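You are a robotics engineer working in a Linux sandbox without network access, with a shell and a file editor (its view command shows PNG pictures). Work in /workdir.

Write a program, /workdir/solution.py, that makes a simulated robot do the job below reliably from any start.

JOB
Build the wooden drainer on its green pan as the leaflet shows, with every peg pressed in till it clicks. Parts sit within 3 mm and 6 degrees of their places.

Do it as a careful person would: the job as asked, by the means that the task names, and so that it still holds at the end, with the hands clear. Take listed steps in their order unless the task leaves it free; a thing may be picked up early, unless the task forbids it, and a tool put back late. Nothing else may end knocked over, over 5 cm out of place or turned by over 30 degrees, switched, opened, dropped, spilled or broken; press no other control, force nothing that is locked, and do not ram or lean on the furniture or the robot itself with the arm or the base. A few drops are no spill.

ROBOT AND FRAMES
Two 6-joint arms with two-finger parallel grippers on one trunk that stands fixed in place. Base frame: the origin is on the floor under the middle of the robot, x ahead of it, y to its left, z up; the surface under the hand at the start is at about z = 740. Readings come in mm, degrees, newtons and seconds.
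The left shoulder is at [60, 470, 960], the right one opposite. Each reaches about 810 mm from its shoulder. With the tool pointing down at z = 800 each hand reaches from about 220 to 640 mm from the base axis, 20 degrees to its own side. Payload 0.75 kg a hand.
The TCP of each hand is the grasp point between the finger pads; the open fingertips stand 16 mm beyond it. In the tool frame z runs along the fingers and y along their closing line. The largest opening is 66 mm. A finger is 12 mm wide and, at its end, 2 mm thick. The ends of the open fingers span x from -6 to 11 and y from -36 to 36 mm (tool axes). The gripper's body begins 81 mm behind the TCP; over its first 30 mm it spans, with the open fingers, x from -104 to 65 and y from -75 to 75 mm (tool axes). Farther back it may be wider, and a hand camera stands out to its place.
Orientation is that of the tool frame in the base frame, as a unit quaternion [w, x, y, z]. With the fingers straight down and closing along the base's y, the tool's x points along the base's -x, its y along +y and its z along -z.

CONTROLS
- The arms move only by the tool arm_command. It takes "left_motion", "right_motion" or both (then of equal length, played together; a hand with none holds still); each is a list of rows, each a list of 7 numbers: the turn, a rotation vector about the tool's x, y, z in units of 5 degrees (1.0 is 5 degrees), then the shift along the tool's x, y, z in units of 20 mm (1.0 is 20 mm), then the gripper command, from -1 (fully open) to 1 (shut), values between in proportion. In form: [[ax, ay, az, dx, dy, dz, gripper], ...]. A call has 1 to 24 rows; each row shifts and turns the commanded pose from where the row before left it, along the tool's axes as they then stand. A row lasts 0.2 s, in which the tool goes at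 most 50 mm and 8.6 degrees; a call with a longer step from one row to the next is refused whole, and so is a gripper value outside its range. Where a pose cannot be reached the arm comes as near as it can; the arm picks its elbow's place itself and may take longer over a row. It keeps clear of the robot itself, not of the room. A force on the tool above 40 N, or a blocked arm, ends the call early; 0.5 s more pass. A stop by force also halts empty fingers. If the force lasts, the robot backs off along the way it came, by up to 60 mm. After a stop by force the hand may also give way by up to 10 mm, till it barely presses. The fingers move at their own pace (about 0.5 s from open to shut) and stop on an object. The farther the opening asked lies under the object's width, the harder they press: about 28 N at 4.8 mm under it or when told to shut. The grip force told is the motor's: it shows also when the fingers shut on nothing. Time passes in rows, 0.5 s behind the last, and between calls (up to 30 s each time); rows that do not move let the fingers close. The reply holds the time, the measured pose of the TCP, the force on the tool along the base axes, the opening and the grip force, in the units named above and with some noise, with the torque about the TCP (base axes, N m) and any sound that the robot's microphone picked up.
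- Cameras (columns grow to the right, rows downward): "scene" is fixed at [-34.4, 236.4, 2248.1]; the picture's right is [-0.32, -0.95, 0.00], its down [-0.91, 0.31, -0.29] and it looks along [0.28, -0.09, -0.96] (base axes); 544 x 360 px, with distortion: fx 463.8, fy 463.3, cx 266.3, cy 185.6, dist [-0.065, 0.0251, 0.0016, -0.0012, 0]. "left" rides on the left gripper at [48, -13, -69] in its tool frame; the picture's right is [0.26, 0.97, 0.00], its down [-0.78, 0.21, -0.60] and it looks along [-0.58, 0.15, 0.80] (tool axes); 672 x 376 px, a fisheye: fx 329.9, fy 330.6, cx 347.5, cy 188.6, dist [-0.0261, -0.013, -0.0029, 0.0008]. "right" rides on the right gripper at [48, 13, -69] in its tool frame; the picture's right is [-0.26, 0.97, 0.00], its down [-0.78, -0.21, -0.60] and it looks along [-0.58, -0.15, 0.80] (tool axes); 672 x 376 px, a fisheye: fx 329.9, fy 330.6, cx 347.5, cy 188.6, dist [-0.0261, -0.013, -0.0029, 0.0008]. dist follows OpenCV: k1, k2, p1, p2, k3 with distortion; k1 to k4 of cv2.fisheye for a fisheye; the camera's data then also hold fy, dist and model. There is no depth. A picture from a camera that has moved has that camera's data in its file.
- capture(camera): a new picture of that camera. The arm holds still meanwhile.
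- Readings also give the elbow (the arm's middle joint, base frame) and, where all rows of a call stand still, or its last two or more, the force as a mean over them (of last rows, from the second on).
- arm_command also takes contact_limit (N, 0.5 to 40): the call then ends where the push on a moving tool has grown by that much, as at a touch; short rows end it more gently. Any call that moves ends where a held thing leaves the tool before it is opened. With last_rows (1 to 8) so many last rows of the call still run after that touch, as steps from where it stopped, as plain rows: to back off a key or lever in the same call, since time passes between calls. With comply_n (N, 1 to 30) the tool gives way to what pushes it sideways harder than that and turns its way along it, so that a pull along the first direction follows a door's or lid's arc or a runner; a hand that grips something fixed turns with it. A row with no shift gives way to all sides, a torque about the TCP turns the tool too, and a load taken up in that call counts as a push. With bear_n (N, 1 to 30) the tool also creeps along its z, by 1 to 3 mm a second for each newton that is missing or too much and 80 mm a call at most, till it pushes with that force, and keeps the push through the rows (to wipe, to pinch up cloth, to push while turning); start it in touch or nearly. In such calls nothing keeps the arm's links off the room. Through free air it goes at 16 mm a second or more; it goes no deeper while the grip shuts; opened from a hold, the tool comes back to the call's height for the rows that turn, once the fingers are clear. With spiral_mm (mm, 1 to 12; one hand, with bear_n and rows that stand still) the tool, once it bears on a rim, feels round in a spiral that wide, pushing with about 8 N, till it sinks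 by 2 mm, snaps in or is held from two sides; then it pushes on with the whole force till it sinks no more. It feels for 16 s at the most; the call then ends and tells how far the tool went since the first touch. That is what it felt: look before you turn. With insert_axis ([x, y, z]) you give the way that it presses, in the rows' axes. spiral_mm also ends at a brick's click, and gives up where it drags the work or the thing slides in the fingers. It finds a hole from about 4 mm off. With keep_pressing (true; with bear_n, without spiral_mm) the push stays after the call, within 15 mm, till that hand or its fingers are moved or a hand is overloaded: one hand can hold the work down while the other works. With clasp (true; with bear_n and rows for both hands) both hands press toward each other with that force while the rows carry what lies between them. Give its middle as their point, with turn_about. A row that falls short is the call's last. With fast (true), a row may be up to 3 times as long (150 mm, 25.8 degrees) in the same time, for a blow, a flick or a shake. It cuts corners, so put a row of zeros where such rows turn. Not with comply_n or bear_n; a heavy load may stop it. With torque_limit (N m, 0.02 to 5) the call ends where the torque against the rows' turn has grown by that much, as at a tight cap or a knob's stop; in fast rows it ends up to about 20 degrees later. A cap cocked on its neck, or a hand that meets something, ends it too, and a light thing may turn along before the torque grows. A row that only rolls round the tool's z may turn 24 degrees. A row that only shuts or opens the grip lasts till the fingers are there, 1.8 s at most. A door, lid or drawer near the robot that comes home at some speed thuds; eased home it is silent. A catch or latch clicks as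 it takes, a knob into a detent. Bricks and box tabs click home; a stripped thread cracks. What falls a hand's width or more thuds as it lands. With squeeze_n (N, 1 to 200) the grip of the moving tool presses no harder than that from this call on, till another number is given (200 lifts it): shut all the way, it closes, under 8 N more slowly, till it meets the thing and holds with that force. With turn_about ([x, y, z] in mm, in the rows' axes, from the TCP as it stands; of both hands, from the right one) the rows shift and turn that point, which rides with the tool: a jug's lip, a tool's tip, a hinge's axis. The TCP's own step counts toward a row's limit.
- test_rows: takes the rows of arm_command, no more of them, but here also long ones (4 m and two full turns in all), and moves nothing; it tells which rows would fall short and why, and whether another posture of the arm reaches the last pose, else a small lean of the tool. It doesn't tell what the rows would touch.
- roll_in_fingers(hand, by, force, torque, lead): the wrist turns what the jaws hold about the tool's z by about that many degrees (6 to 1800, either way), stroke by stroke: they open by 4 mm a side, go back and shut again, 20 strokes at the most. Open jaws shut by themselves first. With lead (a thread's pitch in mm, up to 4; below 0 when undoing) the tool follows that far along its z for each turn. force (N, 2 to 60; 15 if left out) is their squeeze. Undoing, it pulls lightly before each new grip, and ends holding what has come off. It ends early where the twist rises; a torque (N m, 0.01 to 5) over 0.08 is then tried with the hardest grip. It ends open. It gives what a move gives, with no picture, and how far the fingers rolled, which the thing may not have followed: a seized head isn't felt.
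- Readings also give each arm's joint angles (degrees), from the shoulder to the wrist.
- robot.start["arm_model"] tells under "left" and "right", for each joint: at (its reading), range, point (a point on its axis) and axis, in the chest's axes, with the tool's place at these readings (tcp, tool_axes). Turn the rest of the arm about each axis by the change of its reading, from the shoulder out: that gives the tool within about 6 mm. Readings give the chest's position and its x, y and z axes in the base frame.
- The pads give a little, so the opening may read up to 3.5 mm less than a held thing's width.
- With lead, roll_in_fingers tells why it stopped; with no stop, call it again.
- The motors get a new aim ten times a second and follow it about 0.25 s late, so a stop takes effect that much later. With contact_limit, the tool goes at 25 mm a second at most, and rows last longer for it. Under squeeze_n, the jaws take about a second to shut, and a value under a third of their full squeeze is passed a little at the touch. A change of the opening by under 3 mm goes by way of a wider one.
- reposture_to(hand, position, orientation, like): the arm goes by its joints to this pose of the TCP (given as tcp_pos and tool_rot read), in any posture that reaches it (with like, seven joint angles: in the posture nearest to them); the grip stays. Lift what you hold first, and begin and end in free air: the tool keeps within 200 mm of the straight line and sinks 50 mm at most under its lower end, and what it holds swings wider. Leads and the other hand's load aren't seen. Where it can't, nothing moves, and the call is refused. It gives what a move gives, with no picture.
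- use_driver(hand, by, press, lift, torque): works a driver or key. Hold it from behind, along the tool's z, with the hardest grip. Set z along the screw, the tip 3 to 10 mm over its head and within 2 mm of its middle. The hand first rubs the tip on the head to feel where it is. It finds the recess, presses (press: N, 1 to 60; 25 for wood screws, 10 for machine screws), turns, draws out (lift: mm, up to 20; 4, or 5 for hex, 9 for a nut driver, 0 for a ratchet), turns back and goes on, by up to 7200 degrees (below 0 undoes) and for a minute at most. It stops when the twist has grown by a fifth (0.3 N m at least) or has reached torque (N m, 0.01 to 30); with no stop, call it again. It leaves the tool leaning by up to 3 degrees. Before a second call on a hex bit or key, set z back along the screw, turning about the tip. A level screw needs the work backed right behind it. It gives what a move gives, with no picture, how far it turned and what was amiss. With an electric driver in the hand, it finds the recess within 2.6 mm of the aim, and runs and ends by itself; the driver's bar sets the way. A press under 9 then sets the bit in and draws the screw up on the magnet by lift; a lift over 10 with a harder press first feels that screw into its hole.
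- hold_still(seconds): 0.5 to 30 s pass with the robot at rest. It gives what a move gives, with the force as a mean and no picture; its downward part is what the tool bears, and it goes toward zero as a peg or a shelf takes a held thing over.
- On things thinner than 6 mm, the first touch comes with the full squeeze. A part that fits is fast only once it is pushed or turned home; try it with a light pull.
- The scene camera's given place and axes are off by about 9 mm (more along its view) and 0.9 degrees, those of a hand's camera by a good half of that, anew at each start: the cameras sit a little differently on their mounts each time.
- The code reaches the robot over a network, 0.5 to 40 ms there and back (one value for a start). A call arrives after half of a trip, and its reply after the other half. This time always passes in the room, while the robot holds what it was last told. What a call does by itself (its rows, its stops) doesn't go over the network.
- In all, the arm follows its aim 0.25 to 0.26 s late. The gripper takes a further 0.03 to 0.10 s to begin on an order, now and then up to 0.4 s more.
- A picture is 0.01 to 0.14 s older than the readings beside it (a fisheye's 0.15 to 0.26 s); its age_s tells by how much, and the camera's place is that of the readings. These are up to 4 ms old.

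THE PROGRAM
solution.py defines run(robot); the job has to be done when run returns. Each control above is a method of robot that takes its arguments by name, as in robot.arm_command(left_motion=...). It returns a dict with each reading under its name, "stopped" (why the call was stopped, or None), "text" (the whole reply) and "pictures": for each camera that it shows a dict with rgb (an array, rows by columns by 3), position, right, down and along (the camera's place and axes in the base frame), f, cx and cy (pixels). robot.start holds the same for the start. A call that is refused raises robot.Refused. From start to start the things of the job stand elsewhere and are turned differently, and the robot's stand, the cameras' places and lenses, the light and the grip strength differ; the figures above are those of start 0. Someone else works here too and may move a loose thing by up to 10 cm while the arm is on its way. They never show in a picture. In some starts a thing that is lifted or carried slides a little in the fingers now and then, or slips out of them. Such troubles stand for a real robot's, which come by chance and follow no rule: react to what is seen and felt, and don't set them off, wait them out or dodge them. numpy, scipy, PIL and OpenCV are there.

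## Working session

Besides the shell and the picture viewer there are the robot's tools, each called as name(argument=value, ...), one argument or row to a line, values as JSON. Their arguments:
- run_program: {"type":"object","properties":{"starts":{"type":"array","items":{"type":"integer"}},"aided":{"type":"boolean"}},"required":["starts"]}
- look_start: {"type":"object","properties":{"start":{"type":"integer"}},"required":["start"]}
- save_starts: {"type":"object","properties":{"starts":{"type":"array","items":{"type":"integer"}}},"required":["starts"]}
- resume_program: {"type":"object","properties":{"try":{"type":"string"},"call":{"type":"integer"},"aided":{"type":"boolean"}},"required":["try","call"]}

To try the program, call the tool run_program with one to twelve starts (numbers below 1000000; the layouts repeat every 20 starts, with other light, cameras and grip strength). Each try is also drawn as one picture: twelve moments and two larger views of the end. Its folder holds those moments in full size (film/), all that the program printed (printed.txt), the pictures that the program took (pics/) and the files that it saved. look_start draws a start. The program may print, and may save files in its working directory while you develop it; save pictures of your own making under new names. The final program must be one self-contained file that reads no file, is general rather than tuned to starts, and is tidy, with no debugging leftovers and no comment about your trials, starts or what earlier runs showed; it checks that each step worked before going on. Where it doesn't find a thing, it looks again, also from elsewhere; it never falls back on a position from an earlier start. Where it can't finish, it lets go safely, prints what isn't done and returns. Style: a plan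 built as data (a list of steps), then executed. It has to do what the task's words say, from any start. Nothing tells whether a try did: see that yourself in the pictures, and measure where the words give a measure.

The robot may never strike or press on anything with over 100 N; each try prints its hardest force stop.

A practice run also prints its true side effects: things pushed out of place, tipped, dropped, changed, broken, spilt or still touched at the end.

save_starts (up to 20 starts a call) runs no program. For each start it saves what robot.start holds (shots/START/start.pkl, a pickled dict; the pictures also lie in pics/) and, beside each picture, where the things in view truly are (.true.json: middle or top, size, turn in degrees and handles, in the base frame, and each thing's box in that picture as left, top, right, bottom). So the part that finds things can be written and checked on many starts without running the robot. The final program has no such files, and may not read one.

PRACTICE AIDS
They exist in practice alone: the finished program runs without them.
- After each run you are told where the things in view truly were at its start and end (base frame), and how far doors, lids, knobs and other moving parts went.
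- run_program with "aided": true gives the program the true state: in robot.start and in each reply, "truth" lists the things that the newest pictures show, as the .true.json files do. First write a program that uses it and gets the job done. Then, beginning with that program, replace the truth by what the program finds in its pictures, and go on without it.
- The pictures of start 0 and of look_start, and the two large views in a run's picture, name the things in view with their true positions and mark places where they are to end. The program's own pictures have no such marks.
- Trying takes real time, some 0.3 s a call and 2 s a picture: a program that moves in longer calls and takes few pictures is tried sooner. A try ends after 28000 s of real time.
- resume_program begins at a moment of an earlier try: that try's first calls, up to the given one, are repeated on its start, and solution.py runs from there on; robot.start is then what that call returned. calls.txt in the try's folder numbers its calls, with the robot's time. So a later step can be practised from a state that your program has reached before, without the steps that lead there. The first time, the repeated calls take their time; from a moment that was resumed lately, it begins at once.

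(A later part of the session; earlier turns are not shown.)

```bash
cd /workdir
cat src/a_geometry.py src/b_shapes.py src/c_view.py src/d_belief.py
```

```text
import itertools
from collections import namedtuple

import cv2
import numpy as np
from scipy.spatial.transform import Rotation


# ---------------------------------------------------------------- geometry
# Lengths are in mm and angles in degrees. A pose is a 4 x 4 matrix; a step is a
# small turn and shift (6 numbers). Most helpers also take stacks of them.

RAD = np.pi / 180
EX, EY, EZ = np.eye(3)
DOWN = np.diag([-1.0, 1.0, -1.0])


class Trouble(Exception):
    """A step did not work out."""


def norm(v):
    return np.sqrt(np.einsum("...i,...i", v, v))


def unit(v):
    v = np.asarray(v, float)
    return v / (norm(v)[..., None] + 1e-12)


def skew(v):
    return np.cross(np.eye(3), np.asarray(v)[..., None, :])


def turn(vector):
    vector = np.asarray(vector, float)
    if vector.ndim == 1:
        return cv2.Rodrigues(vector * RAD)[0]
    return Rotation.from_rotvec(vector.reshape(-1, 3) * RAD).as_matrix().reshape(vector.shape + (3,))


def turn_of(matrix):
    return Rotation.from_matrix(matrix[..., :3, :3]).as_rotvec(degrees=True)


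def turn_about(axis, angle):
    i, j = (axis + 1) % 3, (axis + 2) % 3
    out = np.zeros(np.shape(angle) + (3, 3))
    out[..., axis, axis] = 1
    out[..., i, i] = out[..., j, j] = np.cos(np.radians(angle))
    out[..., j, i] = np.sin(np.radians(angle))
    out[..., i, j] = -out[..., j, i]
    return out


def rx(angle):
    return turn_about(0, angle)


def ry(angle):
    return turn_about(1, angle)


def rz(angle):
    return turn_about(2, angle)


def pose(rotation=np.eye(3), position=(0, 0, 0)):
    out = np.zeros(np.broadcast_shapes(np.shape(rotation)[:-2], np.shape(position)[:-1]) + (4, 4))
    out[..., :3, :3], out[..., :3, 3], out[..., 3, 3] = rotation, position, 1
    return out


def at(x, y, z):
    return pose(position=(x, y, z))


def inverse(frame):
    back = np.swapaxes(frame[..., :3, :3], -1, -2)
    return pose(back, -(back @ frame[..., :3, 3:])[..., 0])


def apply(frame, points):
    points = np.asarray(points, float)
    turned = points @ np.swapaxes(frame[..., :3, :3], -1, -2)
    return turned + (frame[..., :3, 3] if points.ndim == 1 else frame[..., None, :3, 3])


def shifted(frame, offset):
    return pose(frame[..., :3, :3], frame[..., :3, 3] + offset)


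def stepped(step):
    return pose(turn(step[..., :3]), step[..., 3:])


def step_of(frame):
    return np.concatenate([turn_of(frame), frame[..., :3, 3]], -1)


def adjoint(frame):
    """Maps a step in the frame's own axes to the same motion in the outer axes."""
    out = np.zeros((6, 6))
    out[:3, :3] = out[3:, 3:] = frame[:3, :3]
    out[3:, :3] = skew(frame[:3, 3]) @ frame[:3, :3] * RAD
    return out


def spread(sigma, about=np.eye(4)):
    """The covariance of steps of these sizes along and round the axes of a frame."""
    return adjoint(about) * np.square(sigma) @ adjoint(about).T


def heading(v):
    return np.degrees(np.arctan2(v[..., 1], v[..., 0]))


def angle_between(a, b):
    return np.degrees(np.arccos(np.clip((unit(a) * unit(b)).sum(-1), -1, 1)))


def swing(a, b):
    """The shortest rotation that takes direction a to direction b."""
    return turn(unit(np.cross(a, b)) * angle_between(a, b))


def lattice(low, high, spacing):
    """Points on the surface of a box."""
    axes = [np.linspace(a, b, int(np.ceil((b - a) / spacing)) + 1) for a, b in zip(low, high)]
    points = np.stack(np.meshgrid(*axes), -1).reshape(-1, 3)
    return points[(np.isclose(points, low) | np.isclose(points, high)).any(1)]
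# ---------------------------------------------------------------- shapes

PEG_RADIUS, PEG_ROUND, PEG_CHAMFER = 6.0, 3.0, 1.5


class Shape:
    """A body as sampled edges, to match with pictures, and as solids, to hide things."""

    def __init__(self, name, size, tint=None):
        self.name, self.half, self.tint = name, np.array(size) / 2, tint
        self.boxes, self.round, self.holes, self.repeats, self.corner = [], False, (), (), 0.0
        self.samples, self.bulk, self.span = np.zeros((0, 8)), [(-self.half, self.half)], self.half

    def path(self, corners, weight=1.0, dark=0.0, spacing=2.0):
        """Adds edges; with dark, their left side (seen from outside) is the darker one."""
        corners = np.asarray(corners, float)
        for a, b in zip(corners, corners[1:]):
            n = int(norm(b - a) / spacing + 0.77) or 1
            rows = np.zeros((n, 8))
            rows[:, :3] = a + np.outer((np.arange(n) + 0.5) / n, b - a)
            rows[:, 3:] = *(b - a) / n, weight, dark
            self.samples = np.vstack([self.samples, rows])

    def ring(self, x, y, z, radius, weight=1.0, dark=0.0):
        a = np.linspace(0, 2 * np.pi, 25)
        self.path(np.c_[x + radius * np.cos(a), y + radius * np.sin(a), z + 0 * a], weight, dark)

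    def outline(self, half_x, half_y, z, radius, weight=1.0):
        corners = []
        for k, (sx, sy) in enumerate([(1, 1), (-1, 1), (-1, -1), (1, -1)]):
            for a in np.linspace(k, k + 1, 4) * np.pi / 2:
                corners.append((sx * (half_x - radius) + radius * np.cos(a),
                                sy * (half_y - radius) + radius * np.sin(a), z))
        self.path(corners + corners[:1], weight)

    def prism(self, profile, y0, y1, weight=1.0):
        for y in (y0, y1):
            self.path([(x, y, z) for x, z in profile + profile[:1]], weight)
        for x, z in profile:
            self.path([(x, y0, z), (x, y1, z)], weight)

    def solid(self, low, high):
        self.boxes.append((np.minimum(low, high), np.maximum(low, high)))
        self.span = np.abs([self.span, low, high]).max(0)

    def rib(self, x, y, half_x, half_y, z0, z1, weight):
        self.solid((x - half_x, y - half_y, z0), (x + half_x, y + half_y, z1))
        profile = [(x - half_x, z0), (x + half_x, z0), (x + half_x, z1), (x - half_x, z1)]
        self.prism(profile, y - half_y, y + half_y, weight)

    def edges(self, eye):
        """Rows of point, tangent, weight and dark side, for a viewer at eye."""
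        if self.round:
            return peg_outline(self.half[2], eye)
        parts = [self.samples]
        for quarter in itertools.product((-1, 1), (-1, 1)) if self.corner else ():
            centre = (self.half[:2] - self.corner) * quarter
            rows = flanks(centre, self.corner, self.half[2] - 3, eye)
            parts.append(rows[((rows[:, :2] - centre) * quarter > 0).all(1)])
        return np.vstack(parts)

    def core(self):
        """Points inside the body."""
        boxes = self.boxes or [(-self.half * EZ, self.half * EZ)]
        return np.vstack([lattice(np.minimum(a + 3, (a + b) / 2), np.maximum(b - 3, (a + b) / 2), 15) for a, b in boxes])

    def hides(self, eye, points, slack=0.25):
        """Which of the points a viewer at eye cannot see for this body."""
        ray = points - eye
        per_mm = 1 / np.where(abs(ray) < 1e-9, 1e-9, ray)

        def meets(enter, leave):
            return (enter < leave) & (enter < 1) & (leave > 0)

        def meets_box(low, high):
            a, b = ((low - eye) * per_mm).T, ((high - eye) * per_mm).T
            return meets(np.maximum.reduce(list(np.minimum(a, b))), np.minimum.reduce(list(np.maximum(a, b))))

        hidden = np.zeros(len(points), bool)
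        if not meets_box(-self.span, self.span).any():
            return hidden
        for low, high in self.boxes:
            hidden |= meets_box(low + slack, high - slack)
        if self.round:
            square = (ray[:, :2] ** 2).sum(1) + 1e-9
            middle = -ray[:, :2] @ eye[:2] / square
            half = np.sqrt(np.maximum(middle ** 2 - (eye[:2] @ eye[:2] - (PEG_RADIUS - slack) ** 2) / square, 0))
            a, b = ((k * (self.half[2] - PEG_ROUND) - eye[2]) * per_mm[:, 2] for k in (-1, 1))
            hidden |= meets(np.maximum(middle - half, np.minimum(a, b)), np.minimum(middle + half, np.maximum(a, b)))
        return hidden


def flanks(centre, radius, half_length, eye):
    """The two lines where an upright cylinder curves out of sight, as edge samples."""
    aside = eye[:2] - centre
    graze = np.arccos(min(1.0, radius / (norm(aside) + 1e-9)))
    angles = np.repeat(np.arctan2(aside[1], aside[0]) + np.array([-graze, graze]), int(half_length))
    rows = np.tile([*centre, 0, 0, 0, 2, 1, 0.0], (len(angles), 1))
    rows[:, :2] += radius * np.c_[np.cos(angles), np.sin(angles)]
    rows[:, 2] = np.tile(np.linspace(1 - half_length, half_length - 1, int(half_length)), 2)
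    return rows


def peg_outline(half_length, eye):
    """The edges of a peg, rounded at its top and chamfered at its foot, as samples."""
    a = np.arange(24) * np.pi / 12
    outward, along = np.c_[np.cos(a), np.sin(a), 0 * a], np.c_[-np.sin(a), np.cos(a), 0 * a]
    centres = outward * (PEG_RADIUS - PEG_ROUND) + (half_length - PEG_ROUND) * EZ
    normals = unit(np.cross(along, centres - eye))
    normals *= np.sign((normals * outward).sum(1))[:, None]
    rings = [(centres + PEG_ROUND * normals, 2 * (normals[:, 2] > 0))]
    for face, inset in ((outward, PEG_CHAMFER * EZ), (-EZ, -PEG_CHAMFER * outward)):
        points = outward * PEG_RADIUS - half_length * EZ + inset
        facing = sum(((eye - points) * normal).sum(1) > 0 for normal in (face, outward - EZ))
        rings.append((points, np.choose(facing, (0, 2, 1))))
    return np.vstack([flanks((0, 0), PEG_RADIUS, half_length - PEG_ROUND, eye)]
                     + [np.c_[points, 1.4 * along, weights, 0 * a][weights > 0] for points, weights in rings])


# ---------------------------------------------------------------- the kit
# Each part has its origin in its middle, x along its length and z up as built.

TABLE, MAT = 740.0, 8.0
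PAN_FLOOR = -2.5
BEARERS_X, POT_X, RAILS_X = (-130.0, 60.0), 133.0, -35.0
RAILS_Z, DIVIDER_Z = 17.0, 11.5
RAIL_PITCH, BEARER_NOTCH, RAIL_NOTCH = 62.0, 10.0, 8.0
HOLE_DEPTH = 14.0
POT_WALL = 2.5
DIVIDER_SPOT = np.array([157.0, 62.0, 0.0])

# Tints are ranges of log(red / blue) and of log(red * blue / green ** 2).
LIGHT_WOOD, DARK_WOOD = ((0.36, -0.2), (0.9, -0.04)), ((0.42, -0.02), (1.0, 0.15))
GREEN, CREAM = ((-0.4, -0.6), (0.2, -0.17)), ((-0.05, -0.12), (0.38, 0.05))


def pan_shape():
    shape = Shape("pan", (350, 204, 14), GREEN)
    shape.outline(174.2, 100.6, 6, 10.4)
    shape.outline(173.4, 100.4, -5, 10.4, 0.5)
    shape.solid((-171, -98, -7), (171, 98, PAN_FLOOR))
    for k in (-1, 1):
        shape.solid((k * 172, -97, -7), (k * 174, 97, 6))
        shape.solid((-170, k * 98.5, -7), (170, k * 100.5, 6))
        ribs = [(x, k * 90.75, 6, 1.2) for x in BEARERS_X] + [(POT_X, k * 57.8, 20, 1.2)]
        for j in (-1, 1):
            ribs += [(x + j * 11.8, k * 55, 1.2, 12) for x in BEARERS_X] + [(POT_X + j * 31, k * 34.3, 1.2, 12)]
        for rib in ribs:
            shape.rib(*rib, PAN_FLOOR, PAN_FLOOR + 6, 0.5)
    shape.bulk = [(-shape.half, (175, 102, PAN_FLOOR + 6))] + [(low, high) for low, high in shape.boxes if high[2] > 5]
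    return shape


def bar_shape(name, size, tint, notches, notch_width, notch_depth, notch_side, holes=()):
    shape = Shape(name, size, tint)
    x, y, z = shape.half * (1, 1, notch_side)
    bed = z - notch_side * notch_depth
    profile, ends = [(x, z), (x, -z), (-x, -z), (-x, z)], [-x]
    for middle in notches:
        a, b = middle - notch_width / 2, middle + notch_width / 2
        profile += [(a, z), (a, bed), (b, bed), (b, z)]
        ends += [a, b]
    shape.prism(profile, -y, y)
    shape.solid((-x, -y, -z), (x, y, bed))
    for a, b in zip(ends[::2], ends[1::2] + [x]):
        shape.solid((a, -y, -z), (b, y, z))
    shape.holes, shape.repeats = holes, np.diff(holes or notches)[0] * np.array([-1, 1])
    for hole in holes:
        shape.ring(hole, 0, abs(z), 6.2, 2, 1)
    return shape


def pot_shape():
    shape = Shape("pot", (110, 56, 85), CREAM)
    x, y, z = shape.half
    shape.corner = 4.6
    shape.outline(x, y, z, shape.corner)
    shape.outline(x - POT_WALL, y - POT_WALL, z, 2, 0.7)
    shape.outline(x, y, 1.5 - z, shape.corner)
    shape.solid((2 - x, 2 - y, -z), (x - 2, y - 2, POT_WALL - z))
    for k in (-1, 1):
        shape.solid((k * (x - POT_WALL), 2 - y, -z), (k * (x - 0.5), y - 2, z - 0.5))
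        shape.solid((2 - x, k * (y - POT_WALL), -z), (x - 2, k * (y - 0.5), z - 0.5))
    return shape


def divider_shape():
    shape = Shape("divider", (49, 4, 100), GREEN)
    (x, y, z), radius = shape.half, 11.8
    arc = [(x - radius + radius * np.cos(a), z - radius + radius * np.sin(a)) for a in np.linspace(0, np.pi / 2, 5)]
    half = [(0, -z), (x, -z)] + arc
    for face in (-y, y):
        shape.path([(u, face, v) for u, v in half] + [(-u, face, v) for u, v in half[::-1]])
    shape.solid((-x, -y, -z), (x, y, z - 7))
    shape.solid((-18, -y, -z), (18, y, z))
    return shape


def peg_shape(name, length, tint):
    shape = Shape(name, (2 * PEG_RADIUS, 2 * PEG_RADIUS, length), tint)
    shape.round = True
    return shape


def block(half, name="block"):
    shape = Shape(name, np.multiply(half, 2))
    shape.solid(-shape.half, shape.half)
    return shape


def stand_shape():
    """The block that holds the pegs, and beside it the one that holds the divider."""
    shape = block((70, 115, 14), "peg stand")
    shape.solid(DIVIDER_SPOT - (7, 26, 0), DIVIDER_SPOT + (7, 26, 14))
    return shape


PAN, POT, DIVIDER, STAND = pan_shape(), pot_shape(), divider_shape(), stand_shape()
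BEARER = bar_shape("bearer", (176, 18, 26), LIGHT_WOOD, (-RAIL_PITCH, 0, RAIL_PITCH), 21, BEARER_NOTCH, 1)
PLATE_RAIL = bar_shape("plate rail", (250, 20, 24), LIGHT_WOOD, (-95, 95), 19, RAIL_NOTCH, -1, (-72, -36, 0, 36, 72))
GLASS_RAIL = bar_shape("glass rail", (250, 20, 24), DARK_WOOD, (-95, 95), 19, RAIL_NOTCH, -1, (-72, 0, 72))
SHORT_PEG, TALL_PEG = peg_shape("short peg", 76, LIGHT_WOOD), peg_shape("tall peg", 125, DARK_WOOD)

# How far above its place a part first meets what holds it.
ENTRY = {BEARER: 6.0, PLATE_RAIL: BEARER_NOTCH + RAIL_NOTCH, GLASS_RAIL: BEARER_NOTCH + RAIL_NOTCH,
         SHORT_PEG: HOLE_DEPTH, TALL_PEG: HOLE_DEPTH, POT: 6.0, DIVIDER: 2 * POT.half[2] - POT_WALL}

ON_STAND = ([(SHORT_PEG, at(x, 46 * k, SHORT_PEG.half[2])) for x in (-48, 0) for k in range(2, -3, -1)]
            + [(TALL_PEG, at(48, 46 * k, TALL_PEG.half[2])) for k in range(2, -1, -1)]
            + [(DIVIDER, pose(rz(-90), DIVIDER_SPOT + DIVIDER.half * EZ))])
# ---------------------------------------------------------------- pictures

FINGER_HULLS = [
    [(9, 0, 16), (-1, 0, 15), (19, 5, -37), (18.5, 24.5, -35), (-19, 5, -34), (-19, 24, -34)],
    [(x, y, z) for x, z in ((17, -33), (21, -37), (26, -43), (27, -51), (22, -58), (4, -62)) for y in (6, 33)],
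    [(x, y, z) for x, z in ((4, -34), (-19, -34), (-30, -66), (20, -66)) for y in (5, 40)],
]
BINS = 8


def camera_pose(data):
    u, _, v = np.linalg.svd(np.array([data["right"], data["down"], data["along"]], float).T)
    return pose(u @ v, data["position"])


class View:
    """One picture with its lens; eye is the frame of the camera that took it."""

    def __init__(self, eye, data):
        self.eye, self.data = eye, data
        self.rgb = cv2.GaussianBlur(np.asarray(data["rgb"], np.float32), (0, 0), 0.7)
        self.height, self.width = self.rgb.shape[:2]
        self.clear = np.zeros((self.height, self.width), np.uint8)
        self.clear[3:-3, 3:-3] = 1
        self.fisheye = data.get("model") == "fisheye"
        if self.fisheye:
            v, u = np.mgrid[:self.height, :self.width]
            self.clear[np.hypot(u - data["cx"], v - data["cy"]) > data["f"]] = 0
        whiteness = cv2.erode(self.rgb.min(2), None)
        self.glare = whiteness > max(205, np.percentile(whiteness, 99) - 10)
        self.maps, self.blockers = {}, []

    def project(self, points):
        """Pixels of points given in the camera's frame."""
        x, y, z = points[..., 0], points[..., 1], points[..., 2]
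        k = self.data["dist"]
        if self.fisheye:
            r = np.hypot(x, y) + 1e-9
            t = np.minimum(np.arctan2(r, z), 1.5)
            s = t * t
            scale = t * (1 + s * (k[0] + s * (k[1] + s * (k[2] + s * k[3])))) / r
            x, y = x * scale, y * scale
        else:
            x, y = x / z, y / z
            s = x * x + y * y
            scale = 1 + s * (k[0] + s * (k[1] + s * k[4]))
            x, y = (x * scale + 2 * k[2] * x * y + k[3] * (s + 2 * x * x),
                    y * scale + 2 * k[3] * x * y + k[2] * (s + 2 * y * y))
        return np.stack([self.data["cx"] + self.data["f"] * x, self.data["cy"] + self.data["fy"] * y], -1)

    def pixels(self, uv):
        return (np.clip(uv[..., 1] + 0.5, 0, self.height - 1).astype(int),
                np.clip(uv[..., 0] + 0.5, 0, self.width - 1).astype(int))

    def shows(self, uv):
        return self.clear[self.pixels(uv)] > 0

    def colours(self, uv):
        uv = np.asarray(uv, np.float32)
        return cv2.remap(self.rgb, uv[..., 0], uv[..., 1], cv2.INTER_CUBIC, borderMode=cv2.BORDER_REPLICATE)

    def cover(self, corners, margin=4):
        """Marks the convex body with these corners (camera frame) as hiding what lies behind it."""
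        share = np.linspace(0, 1, 5)[:, None, None, None]
        points = (corners[:, None] * share + corners[None] * (1 - share)).reshape(-1, 3)
        points = points[points[:, 2] > 0.15 * norm(points)]
        if len(points) > 2:
            hull = cv2.convexHull(np.round(self.project(points)).astype(np.int32))
            cv2.fillConvexPoly(self.clear, hull, 0)
            cv2.polylines(self.clear, [hull], True, 0, 2 * margin)

    def edge_map(self, reach):
        """For each edge direction, how clear an edge lies within about reach pixels."""
        if 0 not in self.maps:
            gx, gy = (cv2.Scharr(self.rgb, -1, *d) / 32 for d in ((1, 0), (0, 1)))
            level = cv2.GaussianBlur(self.rgb.mean(2), (0, 0), 2)
            layers = []
            for a in np.arange(BINS) * np.pi / BINS:
                c, s = float(np.cos(a)), float(np.sin(a))
                along = np.zeros((7, 7), np.float32)
                for t in np.linspace(-2.5, 2.5, 11):
                    along[round(3 + t * c), round(3 - t * s)] += 1 / 11
                across = norm(cv2.filter2D(gx * c + gy * s, -1, along))
                layers.append(clarity(across - 0.7 * cv2.filter2D(norm(gy * c - gx * s), -1, along), level))
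            self.maps[0] = np.array(layers) * self.clear
        if reach not in self.maps:
            disc = cv2.getStructuringElement(cv2.MORPH_ELLIPSE, (2 * reach - 1, 2 * reach - 1))
            layers = [cv2.GaussianBlur(cv2.dilate(m, disc), (0, 0), 0.6 * reach) for m in self.maps[0]]
            size = (8 * reach + 9,) * 2
            self.maps[reach] = np.array([m - 0.7 * cv2.blur(m, size) for m in layers]) * self.clear
        return self.maps[reach]

    def edges_near(self, uv, normals, dark, reach, most=4):
        """Offsets along the normals of the clearest edges, and how clear they are."""
        steps = np.arange(-2 * reach - 2, 2 * reach + 3) / 2
        line = uv[:, None] + steps[None, :, None] * normals[:, None]
        aside = 1.5 * normals[:, None, ::-1] * (1, -1)
        one, middle, two = (self.colours(line + k * aside) for k in (-1, 0, 1))
        profile = (one + middle + two) / 3
        slope = profile[:, 2:] - profile[:, :-2]
        size = norm(slope)
        a, b, c = size[:, :-2], size[:, 1:-1], size[:, 2:]
        clear = clarity(b - 0.7 * norm(one - two)[:, 2:-2] / 3, profile[:, 2:-2].mean(2))
        clear *= (b > a) & (b >= c) & self.shows(line[:, 2:-2])
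        clear *= slope[:, 1:-1].sum(2) * dark[:, None] <= 0
        clear *= np.minimum(1, 2 * b / (cv2.dilate(b, np.ones((1, 13), np.uint8)) + 1e-6)) ** 2
        offsets = steps[2:-2] + 0.25 * (a - c) / np.minimum(a - 2 * b + c, -1e-6)
        best = np.argsort(-clear, axis=1)[:, :most]
        clear = np.take_along_axis(clear, best, 1)
        return np.where(clear > 0, np.take_along_axis(offsets, best, 1), 0), clear


def clarity(slope, level):
    ratio = np.maximum(slope, 0) / (2.0 + 0.035 * level)
    return ratio ** 2 / (1 + ratio ** 2)


def direction_bins(normals):
    return np.round(np.arctan2(normals[..., 1], normals[..., 0]) * BINS / np.pi).astype(int) % BINS


def match(offsets, clear, blur):
    """Weighs the candidate edges by their nearness: the mean offset and the trust in it."""
    odds = clear * np.exp(-0.5 * (offsets / blur) ** 2)
    total = odds.sum(1)
    return (odds * offsets).sum(1) / (total + 1e-9), total / (total + 0.15)
# ---------------------------------------------------------------- kinematics
# Poses here are measured from the arm's shoulder.

SHOULDERS = {"left": (60.0, 470.0, 960.0), "right": (60.0, -470.0, 960.0)}
UPPER_ARM, FOREARM, HAND = np.array([59.6, 0.0, 300.0]), 300.0, 199.8
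JOINT_LOW = np.array([-100.0, -60.0, 34.0, -168.0, 14.0, -168.0])
JOINT_HIGH = np.array([100.0, 64.0, 165.0, 168.0, 120.0, 168.0])


def chain(joints):
    """The frames of upper arm, forearm, wrist and tool."""
    waist, shoulder, elbow, roll, bend, spin = np.moveaxis(np.asarray(joints, float), -1, 0)
    upper = pose(rz(waist) @ ry(shoulder))
    fore = upper @ pose(ry(elbow - 90) @ rx(roll), UPPER_ARM)
    wrist = fore @ pose(ry(bend) @ rx(spin), FOREARM * EX)
    return upper, fore, wrist, wrist @ pose(ry(90), HAND * EX)


def joints_for(tool):
    """The joint angles that reach a tool pose, or a stretched arm that points there."""
    wrist = tool[..., :3, 3] - HAND * tool[..., :3, 2]
    upper, span = norm(UPPER_ARM), norm(wrist)

    def corner(near, far):
        return np.degrees(np.arccos(np.clip((near ** 2 + span ** 2 - far ** 2) / (2 * near * span), -1, 1)))

    waist, lean = heading(wrist), angle_between(wrist, EZ)
    shoulder = lean - corner(upper, FOREARM) - angle_between(UPPER_ARM, EZ)
    pitch = lean + corner(FOREARM, upper)
    hand = ry(90 - pitch) @ rz(-waist) @ tool[..., :3, :3] @ ry(-90)
    wrist_angles = np.degrees([np.arctan2(hand[..., 1, 0], -hand[..., 2, 0]), np.arccos(np.clip(hand[..., 0, 0], -1, 1)),
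                               np.arctan2(hand[..., 0, 1], hand[..., 0, 2])])
    return np.stack([waist, shoulder, pitch - shoulder, *wrist_angles], -1)


def joint_slopes(joints):
    """The tool's step, in its own axes, for one degree of each joint."""
    upper, fore, wrist, tool = chain(joints)
    axes = np.array([EZ, upper[:3, 1], upper[:3, 1], fore[:3, 0], fore[:3, 1], wrist[:3, 0]])
    levers = tool[:3, 3] - np.array([link[:3, 3] for link in (upper, upper, fore, fore, wrist, wrist)])
    return np.c_[axes @ tool[:3, :3], np.cross(axes, levers) @ tool[:3, :3] * RAD].T


def joint_room(joints):
    return np.minimum(joints - JOINT_LOW, JOINT_HIGH - joints).min(-1)


# ---------------------------------------------------------------- belief

class Belief:
    """One Kalman filter over the errors of all frames: arms, cameras and things."""

    def __init__(self):
        self.frames, self.cov = [], np.zeros((0, 0))

    def add(self, frame):
        self.frames.append(frame)
        self.cov = np.pad(self.cov, (0, 6))
        return slice(len(self.cov) - 6, len(self.cov))

    def state(self):
        return self.cov.copy(), [dict(vars(frame)) for frame in self.frames]

    def restore(self, state):
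        self.cov = state[0].copy()
        for frame, values in zip(self.frames, state[1]):
            vars(frame).update(values)

    def relative(self, viewer, frame):
        """The frame as seen from the viewer: its pose, its slope over all errors and its covariance."""
        world = frame.world()
        slope = adjoint(inverse(world)) @ (frame.slope() - viewer.slope())
        return inverse(viewer.world()) @ world, slope, slope @ self.cov @ slope.T

    def fuse(self, viewer, frame, measured, info, pull, floor):
        """Takes in a measured relative pose, with its information, the pull left at it and its least error."""
        total = np.zeros(len(self.cov))
        for _ in range(4):
            expected, slope, cov = self.relative(viewer, frame)
            gain = self.cov @ slope.T @ np.linalg.inv(np.eye(6) + info @ (cov + floor))
            steps = gain @ (pull + info @ (step_of(inverse(expected) @ measured) + slope @ total)) - total
            total += steps
            for each in self.frames:
                each.correct(steps[each.index])
            if abs(steps).max() < 0.5:
                break
        self.cov -= gain @ info @ (slope @ self.cov)
        self.cov = (self.cov + self.cov.T) / 2


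class Frame:
    """An uncertain pose that rides on its parent."""

    def __init__(self, belief, parent, local, sigma):
        self.belief, self.index = belief, belief.add(self)
        self.put(parent, local, sigma)

    def put(self, parent, local, sigma, pivot=np.eye(4)):
        """Sets the frame anew; from now on its doubts are steps of the pivot, given in its own axes."""
        self.parent, self.local, self.pivot = parent, local, pivot
        self.doubt(sigma, keep=0.0)

    def doubt(self, sigma, keep=1.0):
        cov = self.belief.cov
        cov[self.index] *= keep
        cov[:, self.index] *= keep
        cov[self.index, self.index] += spread(sigma, self.pivot)

    def world(self):
        return self.parent.world() @ self.local if self.parent else self.local

    def slope(self):
        slope = self.parent.slope() if self.parent else np.zeros((6, len(self.belief.cov)))
        slope[:, self.index] = adjoint(self.world()) @ self.own_slope()
        return slope

    def own_slope(self):
        return np.eye(6)

    def correct(self, step):
        self.local = self.local @ stepped(step)

    def relabel(self, turned):
        """Names the axes of a symmetric thing another way."""
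        self.local, self.pivot = self.local @ turned, inverse(turned) @ self.pivot
        cov, change = self.belief.cov, adjoint(inverse(turned))
        cov[self.index] = change @ cov[self.index]
        cov[:, self.index] = cov[:, self.index] @ change.T

    def rides_on(self, frame):
        return self is frame or (self.parent is not None and self.parent.rides_on(frame))


class Linkage(Frame):
    """The tool as the joints place it; its errors are the offsets of their readings."""

    def __init__(self, belief, parent, sigma):
        super().__init__(belief, parent, pose(), sigma)
        self.joints, self.offsets = np.zeros(6), np.zeros(6)

    def own_slope(self):
        return joint_slopes(self.joints + self.offsets)

    def correct(self, step):
        self.offsets = self.offsets + step
        self.local = chain(self.joints + self.offsets)[-1]
```

```bash
cd /workdir && cat src/j_looking.py src/k_handling.py
```

```text
# ---------------------------------------------------------------- moving and looking

PARKED = pose(DOWN, (150, 0, 80))


class Scout:
    """Moves the arms through free air and finds the things with their cameras."""

    def __init__(self, scene, planner):
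        self.scene, self.planner = scene, planner

    def travel(self, arm, joints):
        path = self.planner.route(arm, joints)
        if path is None:
            raise Trouble(f"the {arm.side} arm finds no free way")
        arm.follow(path)

    def park(self, arm):
        """Takes the arm out of the way, after the other one if that bars it."""
        joints = joints_for(PARKED)
        if abs(arm.joints - joints).max() > 5:
            if self.planner.route(arm, joints) is None:
                self.travel(self.scene.other(arm), joints)
            self.travel(arm, joints)

    def go(self, arm, joints, opening=None):
        """Moves the arm there, after the other one has made way unless it holds something."""
        if not self.scene.other(arm).load:
            self.park(self.scene.other(arm))
        if opening is not None:
            arm.opening = opening
        self.travel(arm, joints.clip(JOINT_LOW, JOINT_HIGH))

    def face(self, point, distance, arms=None, tried=None, slant=0):
        """Turns the hand that has it easiest to the point, along another ray than the tried ones; gives its arm."""
        tried = [] if tried is None else tried
        points = point + np.vstack([rz(np.arange(0, 360, 30))[:, :, 0] * distance * share for share in (0.09, 0.24, 0.4)])
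        offers = [(*self.planner.vantage(arm, points, distance, slant, tried), arm) for arm in arms or self.scene.arms]
        _, joints, ray, arm = min(offers, key=lambda offer: offer[0])
        if joints is None:
            return None
        tried.append(ray)
        self.go(arm, joints, None if arm.load else OPEN)
        return arm

    def look_at(self, point, distance=290, arms=None, tried=None):
        arm = self.face(point, distance, arms, tried)
        return arm and self.scene.capture(arm)

    def hints(self, things):
        """Places worth a look: where the things were, where the overhead camera has them, then all the table."""
        def known():
            return [thing.world()[:3, 3] for thing in things if thing.world()[:3, 3].any()]

        yield from known()
        for arm in self.scene.arms:
            self.park(arm)
        view, (low, high) = self.scene.capture(), self.scene.table
        for _ in range(2):
            for kind, fit in list(self.scene.sightings(view, [thing for thing in things if not thing.found], low, high))[:len(things) + 1]:
                if any(thing.shape.half[0] == kind.shape.half[0] and not thing.found for thing in things):
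                    yield (view.eye.world() @ fit.placed)[:3, 3]
        middle = np.mean(known() or [self.scene.stand.local[:3, 3]], 0)
        spots = itertools.product(np.arange(low[0] + 100, high[0], 200), np.arange(low[1] + 100, high[1], 200), [TABLE])
        yield from sorted(map(np.array, spots), key=lambda spot: norm(spot - middle))

    def find(self, things):
        things = [thing for thing in things if not thing.found]
        if not things:
            return
        for spot in self.hints(things):
            tried = []
            for _ in range(2):
                missing = [thing for thing in things if not thing.found]
                view = self.look_at(np.r_[spot[:2], TABLE + 30], tried=tried)
                if view:
                    self.scene.detect(view, missing, *np.clip([spot[:2] - 130, spot[:2] + 130], *self.scene.table))
                if sum(self.confirm(thing, tried[-1:]) for thing in missing if thing.found):
                    break
            if all(thing.found for thing in things):
                return
        raise Trouble("not found: " + ", ".join(thing.name for thing in things if not thing.found))

    def confirm(self, thing, tried):
        """Tells whether a thing just found shows from a second side as well; if not, it is lost again."""
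        for _ in range(3):
            view = self.look_at(thing.world()[:3, 3], 270, tried=tried)
            if view and self.scene.measure([view], thing, False)[0].max(initial=0) > CERTAIN - 0.05:
                return True
        self.scene.lose(thing)
        return False

    def study(self, arm, thing, views):
        """Sees the thing from several sides, which also shows where the arm truly is."""
        tried = []
        for _ in range(views + 3):
            view = self.look_at(thing.world()[:3, 3] + 30 * EZ, 270, [arm], tried)
            views -= bool(view and self.scene.track([view], thing))
            if not views:
                return
        self.scene.lose(thing)
        raise Trouble(f"the {arm.side} hand does not see the {thing.name}")

    def locate(self, thing, arms):
        """Finds the stand or the pan, and has each of the hands take its bearings from it."""
        self.find([thing])
        for arm in arms:
            self.study(arm, thing, 2 + (arm is self.scene.left))
# ---------------------------------------------------------------- handling

# How far a thing may move in the fingers (tool axes), a hand under load, and a thing on its support.
GRIPPED = np.array([1.0, 3.0, 1.0, 1.5, 0.6, 2.0])
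SETTLED = np.array([0.15, 0.5, 0.15, 0.2, 0.1, 0.3])
SLID = np.array([2.0, 12.0, 2.0, 5.0, 0.6, 7.0])
FLEXED = np.array([0.15, 0.15, 0.15, 0.4, 0.4, 0.4])
NUDGED = np.array([0.05, 0.05, 0.4, 1.0, 1.0, 0.1])
SEATED = np.array([1.0, 0.2, 0.7, 1.5, 1.5, 0.3])
HOVER = 24.0
LIGHT_PUSH, SLIDING_PUSH, FIRM_PUSHES, FINGERTIP_PUSH = 3.0, 6.0, (9.0, 12.0, 15.0), 24.0
STAGES = {BEARER: (0,), PLATE_RAIL: (12, 2), GLASS_RAIL: (12, 2), SHORT_PEG: (8,), TALL_PEG: (8,), POT: (0,), DIVIDER: (73, 55, 30, 5)}


class Seat:
    """The place of a part on its parent's. A rail's guides are the bearers, and then a rail that already ties them."""

    def __init__(self, name, shape, parent=None, local=np.eye(4), guides=()):
        self.name, self.shape, self.parent, self.local, self.guides = name, shape, parent, local, guides
        self.thing, self.clicked, self.presses = None, False, 0

    @property
    def filled(self):
        return self.thing is not None and self.thing.seated

    @property
    def supports(self):
        return [seat.thing for seat in self.guides or [self.parent]]

    def pose(self, height=0.0):
        where = self.parent.thing.world() @ self.local
        if self.guides:
            notches = np.array([apply(bearer.world(), (self.local[1, 3], 0, 7)) for bearer in self.supports[:2]])
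            for tie in self.supports[2:]:
                astray = apply(inverse(tie.world()), notches)[:, 1] - self.local[1, 3]
                notches -= np.outer(astray - astray.clip(-1, 1) / 2, tie.world()[:3, 1])
            where = pose(swing(where[:3, 0], notches[1] - notches[0]) @ where[:3, :3], notches.mean(0))
        return where @ at(0, 0, height)

    def miss(self):
        """The step from the seat to its thing, taken at the underside."""
        foot = at(0, 0, -self.shape.half[2])
        return step_of(inverse(self.pose() @ foot) @ self.thing.world() @ foot)

    def gaps(self):
        """How far the worse end of the thing is beside the seat, and how far above it."""
        miss, lever = self.miss(), RAD * 0.75 * self.shape.half[0]
        return norm(miss[3:5]) + abs(miss[2]) * lever * (not self.shape.round), miss[5] + abs(miss[1]) * lever

    def holds(self, height=2.8):
        """Whether the thing stands in the seat, at most that far above it."""
        beside, above = self.gaps()
        return beside < (2.8 if self.shape.round else 4.8) and above < height and norm(self.miss()[:2]) < 5

    def tool_pose(self, arm, height):
        """The tool's pose that has the thing's underside so high over the seat, and as true as the arm can hold it."""
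        foot, lean = at(0, 0, -self.shape.half[2]), self.miss() * (1, 1, 1, 0, 0, 0)
        tools = self.pose(height) @ foot @ stepped(np.outer((0, 0.3, 0.6, 1), lean)) @ inverse(self.thing.local @ foot)
        return tools[np.minimum(joint_room(arm.solve(tools)), 0).argmax()]

    def close(self):
        """From now on the thing is known to sit here."""
        self.thing.seated = True
        self.thing.belief.fuse(self.parent.thing, self.thing, self.local, np.diag(SEATED ** -2), np.zeros(6), np.zeros((6, 6)))

    def forget_supports(self):
        """Drops what was measured of the supports, but for that they sit in their own seats."""
        for seat in self.guides or [self.parent]:
            if seat.parent:
                seat.thing.put(seat.parent.thing, seat.local, SEATED)


class Worker(Scout):
    """Picks things up, passes them from hand to hand and fits them, all by sight."""

    def watch(self, arms, things):
        """Follows the things, after what they stand on, in a picture of each hand.

        Like Scene.track, it tells whether the last one is there.
        """
        scene = self.scene
        for arm in filter(None, map(scene.holder, things)):
            arm.check_load()
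            arm.load.doubt(SETTLED)
        views = [scene.capture(arm) for arm in arms]
        grounds = [ground for ground in (scene.pan, scene.stand) if any(thing.rides_on(ground) for thing in things)]
        for ground in grounds:
            ground.seen = scene.track(views, ground, slack=6 * NUDGED)
            if ground.seen is False:
                scene.lose(ground)
                raise Trouble(f"the {ground.name} is not where it was")
        for thing in things:
            if thing not in grounds:
                thing.seen = scene.track(views, thing, True, None if thing.seated else SLID if scene.holder(thing) else SHOVED)
        return things[-1].seen

    def listen(self, seat):
        """Tells whether the seat's peg has clicked."""
        seat.clicked |= self.scene.body.heard_click and seat.shape.round
        return seat.clicked

    def close_in(self, arm, thing, grasp, way, opening):
        """Brings the fingers round the thing, coming against that way."""
        def target(gap):
            return shifted(thing.world() @ inverse(grasp.hold), gap * way)

        self.go(arm, arm.solve(target(STAND_OFF)), OPEN)
        for gap in (26, 0):
            seen = self.watch([arm], [thing])
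            if seen is False or (gap and not seen):
                if not self.scene.holder(thing):
                    self.scene.lose(thing)
                raise Trouble(f"the {thing.name} is not where it was")
            arm.opening = opening
            arm.follow(arm.line_to(target(gap)), 0.5)
        self.watch([arm], [thing])
        if norm((target(0) - arm.tool.world())[:3, 3]) > 1.8:
            arm.follow(arm.line_to(target(0)), 0.5)

    def seize(self, arm, thing, grasp, way, opening):
        self.close_in(arm, thing, grasp, way, opening)
        hold = inverse(arm.tool.world()) @ thing.world()
        arm.grip(SHUT)
        if not max(0.2 * grasp.width, grasp.width - 4.5) < arm.width < grasp.width + 2:
            thing.doubt(SLID / 2 if self.scene.holder(thing) else SHOVED)
            raise Trouble(f"the {thing.name} is not gripped")
        offset = step_of(at(*-PINCH) @ hold @ inverse(grasp.hold) @ at(*PINCH)) * (0, 1, 0, 1, 0, 1)
        hold = at(*PINCH) @ stepped(offset) @ at(*-PINCH) @ grasp.hold
        thing.put(arm.tool, hold, GRIPPED, inverse(hold) @ at(*PINCH))
        arm.load, arm.grasp, arm.gripped = thing, grasp, arm.width

    def pick(self, thing, option):
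        arm, grasp = option.arm, option.grasp
        thing.relabel(option.turned)
        thing.haunts = [(thing.parent, thing.local)] if thing.parent else []
        boxes = self.planner.obstacles([thing])
        openings = np.minimum(OPEN, grasp.width + np.array([24, 18, 13, 9, 6]))
        widest = next((opening for opening in openings if self.planner.room_at(arm, option.joints, opening, boxes) > 2), openings[-1])
        self.seize(arm, thing, grasp, EZ, widest)
        arm.shift(35 * EZ)
        self.watch([arm], [thing])

    def hand_over(self, giver, meeting):
        thing, taker = giver.load, self.scene.other(giver)
        self.go(giver, meeting.giver_joints)
        thing.doubt(GRIPPED)
        self.watch([giver], [thing])
        giver.tool.doubt(2 * FLEXED)
        thing.relabel(meeting.turned)
        way = -(thing.world() @ inverse(meeting.grasp.hold))[:3, 2]
        self.seize(taker, thing, meeting.grasp, way, min(OPEN, meeting.grasp.width + 14))
        giver.load = None
        giver.grip(min(OPEN, giver.grasp.width + 12))
        giver.shift(-STAND_OFF * giver.tool.world()[:3, 2], 0.4)
        self.watch([giver, taker], [thing])

    def spot_for(self, arm, seat, tried):
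        """Brings the other hand's camera to where it sees the load meet its seat; gives the hands that watch."""
        thing, other = arm.load, self.scene.other(arm)
        half, entry = thing.shape.half, ENTRY[thing.shape]
        points = apply(seat.pose(entry), lattice(-half - (8, 8, 0), (half[0] + 8, half[1] + 8, 14 - half[2]), max(14, half[0] / 4)))
        postures = arm.solve(np.array([seat.pose(height) for height in (0, entry + HOVER + 20)]) @ inverse(thing.local))
        busy = [each for joints in postures for each in hand_and_arm(arm, joints)]
        edge_on = [unit(side * seat.pose()[:3, 0] - EZ) for side in (-1.2, 1.2) if thing.shape is DIVIDER]
        _, joints, ray = self.planner.vantage(other, points, 150 + half[0] / 2, 50, tried + edge_on, busy)
        if joints is None:
            return [arm]
        tried.append(ray)
        self.go(other, joints, OPEN)
        return [other, arm]

    @staticmethod
    def lower(arm, seat, height, push=None):
        arm.follow(arm.line_to(seat.tool_pose(arm, height)), 0.25, None if push is None else -push * EZ)

    def aim(self, eyes, seat, height):
        """Brings the load to that height right over its seat."""
        arm, leeway = eyes[-1], 0.5 if seat.guides or seat.shape is DIVIDER else 0.8
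        for tries, extra in enumerate((10, 4, 1.5, 1, 0.5, 0, 0, 0, None)):
            if self.watch(eyes, seat.supports + [arm.load]) is False:
                raise Trouble(f"the {arm.load.name} is not seen in the hand")
            if all(thing.seen is False for thing in seat.supports):
                raise Trouble(f"the {seat.supports[0].name} is not seen in its place")
            beside, above = seat.gaps()
            if extra is None or (above < height + 5 and beside < leeway + 0.06 * tries):
                return
            self.lower(arm, seat, height + extra)

    def feel(self, eyes, seat):
        """Sees where the load and its supports have got to in touch; gives its height over the seat."""
        arm = eyes[-1]
        self.scene.pan.doubt(NUDGED)
        for thing in seat.supports:
            thing.doubt(NUDGED / 2)
        arm.tool.doubt(FLEXED)
        arm.load.doubt(2 * SETTLED)
        self.watch(eyes, seat.supports + [arm.load])
        return seat.gaps()[1]

    @staticmethod
    def wiggle(arm, seat, height, radius):
        """Rubs the load round in a widening and closing spiral; a rail swings about an end that has sunk in."""
        angles = np.linspace(0, 720, 49)
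        ring = rz(angles)[:, :, 0] * radius * np.sin(angles * RAD / 4)[:, None]
        sunk_end = np.clip(seat.miss()[1] / 1.5, -1, 1) * bool(seat.guides)
        moves = pose(rz(-sunk_end * ring[:, 1] / np.ptp(BEARERS_X) / RAD), ring * (1, 1 - abs(sunk_end) / 2, 0))
        tools = seat.pose() @ moves @ inverse(seat.pose()) @ seat.tool_pose(arm, height)
        arm.follow(arm.solve(tools), radius / 70, -LIGHT_PUSH / 2 * EZ)

    @staticmethod
    def sway(arm, seat, height, radius):
        """Lifts the divider off and lets it slowly down again while it swings across its slot."""
        along = np.linspace(0, 1, 65)
        across = radius * np.sin(16 * np.pi * along) * np.minimum(1, 4 - 4 * along)
        offsets = np.outer(across, seat.pose()[:3, 1]) + np.outer(8 - 8 * along, EZ)
        arm.follow(arm.solve(shifted(seat.tool_pose(arm, height), offsets)), radius / 80, NO_FORCE)

    def sink(self, eyes, seat, height):
        """Lowers the load to that height, with a wiggle where it stands on an edge; tells whether it got there."""
        arm = eyes[-1]
        self.lower(arm, seat, height - 1.5, LIGHT_PUSH if height < 5 else 0.0)
        for radius in (2, 3.5, 2.5, None) if seat.guides else (2, 3.5, None):
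            if self.listen(seat):
                return True
            reached = self.feel(eyes, seat)
            astray = abs(seat.miss()[3:5]).max() > 4.6
            if reached < height + 3 or astray or radius is None:
                return reached < height + 3 and not astray
            search = self.sway if seat.shape is DIVIDER else self.wiggle
            search(arm, seat, max(height, reached - 4) - 1, radius)

    @staticmethod
    def release(arm, parent=None):
        thing, arm.load = arm.load, None
        thing.put(parent, inverse(parent.world()) @ thing.world() if parent else thing.world(), np.ones(6))
        arm.rest(min(OPEN, arm.grasp.width + 10))
        arm.shift(30 * EZ)
        arm.grip(OPEN)

    def push_home(self, eyes, seat, tried):
        """Pushes the peg till it clicks; tells whether it has, or is seen from a second side to be well in."""
        arm = eyes[-1]
        for push in FIRM_PUSHES:
            if not self.listen(seat):
                self.lower(arm, seat, 0, push)
            if self.listen(seat):
                return True
            height = self.feel(eyes, seat)
            if height < -2:
                break
            self.wiggle(arm, seat, max(0, height - 2), 2)
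        arm.rest()
        eyes[:] = self.spot_for(arm, seat, tried)
        arm.load.doubt(SLID / 3)
        self.feel(eyes, seat)
        return self.listen(seat) or seat.holds(HOLE_DEPTH - 5)

    def place(self, arm, seat, option):
        thing, entry, tried = arm.load, ENTRY[seat.shape], []
        thing.relabel(inverse(option.turned))
        thing.haunts = [(seat.parent.thing, seat.local)]
        self.go(arm, arm.solve(seat.pose(entry + HOVER) @ inverse(thing.local)))
        self.scene.body.heard_click = False
        for _ in range(3):
            thing.doubt(GRIPPED / 2)
            eyes = self.spot_for(arm, seat, tried)
            self.aim(eyes, seat, entry + 2.5)
            sunk = all(self.sink(eyes, seat, max(height, arm.grasp.drop)) for height in STAGES[seat.shape])
            if sunk and (not seat.shape.round or self.push_home(eyes, seat, tried)):
                break
            arm.rest()
            arm.shift((entry + 12 - seat.gaps()[1]) * EZ, 0.15)
            seat.forget_supports()
        else:
            raise Trouble(f"the {thing.name} does not go in")
        if thing.maybe_reversed and not seat.clicked:
            arm.shift((entry + 12) * EZ, 0.15)
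            thing.maybe_reversed = False
            thing.relabel(pose(rx(180)))
            raise Trouble(f"the {thing.name} does not click this way up")
        self.release(arm, seat.parent.thing)
        thing.local = thing.local @ at(0, 0, -arm.grasp.drop)
        self.check(seat, eyes)

    def press(self, seat):
        """Presses the thing down into its seat with the fingertips."""
        thing = seat.thing
        options = [option for arm in self.scene.arms for option in self.planner.options(thing, thing.world(), arm, presses(thing.shape), 35, True)]
        if not options:
            raise Trouble(f"no hand gets at the top of the {thing.name}")
        _, arm, grasp, turned, _ = min(options, key=lambda option: option.cost)
        grasp, self.scene.body.heard_click = grasp._replace(hold=grasp.hold @ inverse(turned)), False
        self.close_in(arm, thing, grasp, EZ, grasp.width)
        force = FINGERTIP_PUSH if thing.shape.round else FIRM_PUSHES[0]
        arm.follow(arm.line_to(shifted(arm.tool.world(), -(seat.gaps()[1] + PRESS_GAP) * EZ)), 0.1, -force * EZ)
        seat.presses += 1
        self.listen(seat)
        arm.rest()
        arm.shift(30 * EZ)
        arm.grip(OPEN)
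        thing.put(seat.parent.thing, seat.local, SHOVED / 3)
        self.check(seat, [arm])

    def check(self, seat, eyes):
        """Sees whether the thing sits in its seat, from as many sides as it takes.

        A peg must have clicked, or else go no deeper in three hard presses.
        """
        thing, tried, votes = seat.thing, [], []
        if self.listen(seat):
            thing.put(seat.parent.thing, seat.local, SNUG)
            seat.close()
            return
        for _ in range(5):
            seen = self.watch(eyes, seat.supports + [thing])
            votes.append(0 if seen is None else 1 if seen and seat.holds() else -1)
            if not -2 < sum(votes) < 1:
                break
            eyes = list(filter(None, [self.face(thing.world()[:3, 3], 200, tried=tried, slant=35)]))
        if sum(votes) > 0 and (not seat.shape.round or seat.presses > 2):
            seat.close()
        elif not seen:
            self.scene.lose(thing)

    def set_down(self, arm):
        thing, tool = arm.load, self.planner.free_spot(arm)
        self.go(arm, arm.solve(shifted(tool, STAND_OFF * EZ)))
        arm.follow(arm.line_to(tool), 0.25, -LIGHT_PUSH * EZ)
        self.release(arm)
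        if not self.watch([arm], [thing]):
            self.scene.lose(thing)

    def slide_pan(self, distance):
        """Pushes the pan that far away from the robot, or draws it nearer with the fingertips on its floor."""
        way, drawing = np.sign(distance), distance < 0
        idle = way * WALL_GAP / (1 + drawing)
        pan, (arm, touch) = self.scene.pan, self.planner.shove(distance + idle)
        self.go(arm, arm.solve(self.planner.near_wall() @ at(0, 0, STAND_OFF) @ touch), OPEN)
        for height in (18, 0):
            if not self.watch([arm], [pan]):
                raise Trouble("the pan's wall is not seen")
            arm.follow(arm.line_to(self.planner.near_wall() @ at(0, 0, height) @ touch), 0.3)
        wall = self.planner.near_wall()
        for stroke in (0, distance + idle):
            force = drawing * SLIDING_PUSH * (0.6 * np.sign(stroke) * wall[:3, 0] - EZ)
            arm.follow(arm.line_to(wall @ at(stroke, 0, -1.5 * drawing) @ touch), 0.12, force)
        stroke = (inverse(wall) @ arm.tool.world() - touch)[0, 3]
        pan.local = shifted(pan.local, way * max(0, way * (stroke - idle)) * wall[:3, 0])
        pan.doubt(6 * NUDGED)
        arm.rest()
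        arm.shift(40 * EZ - 6 * way * wall[:3, 0])
        self.study(arm, pan, 2)
```

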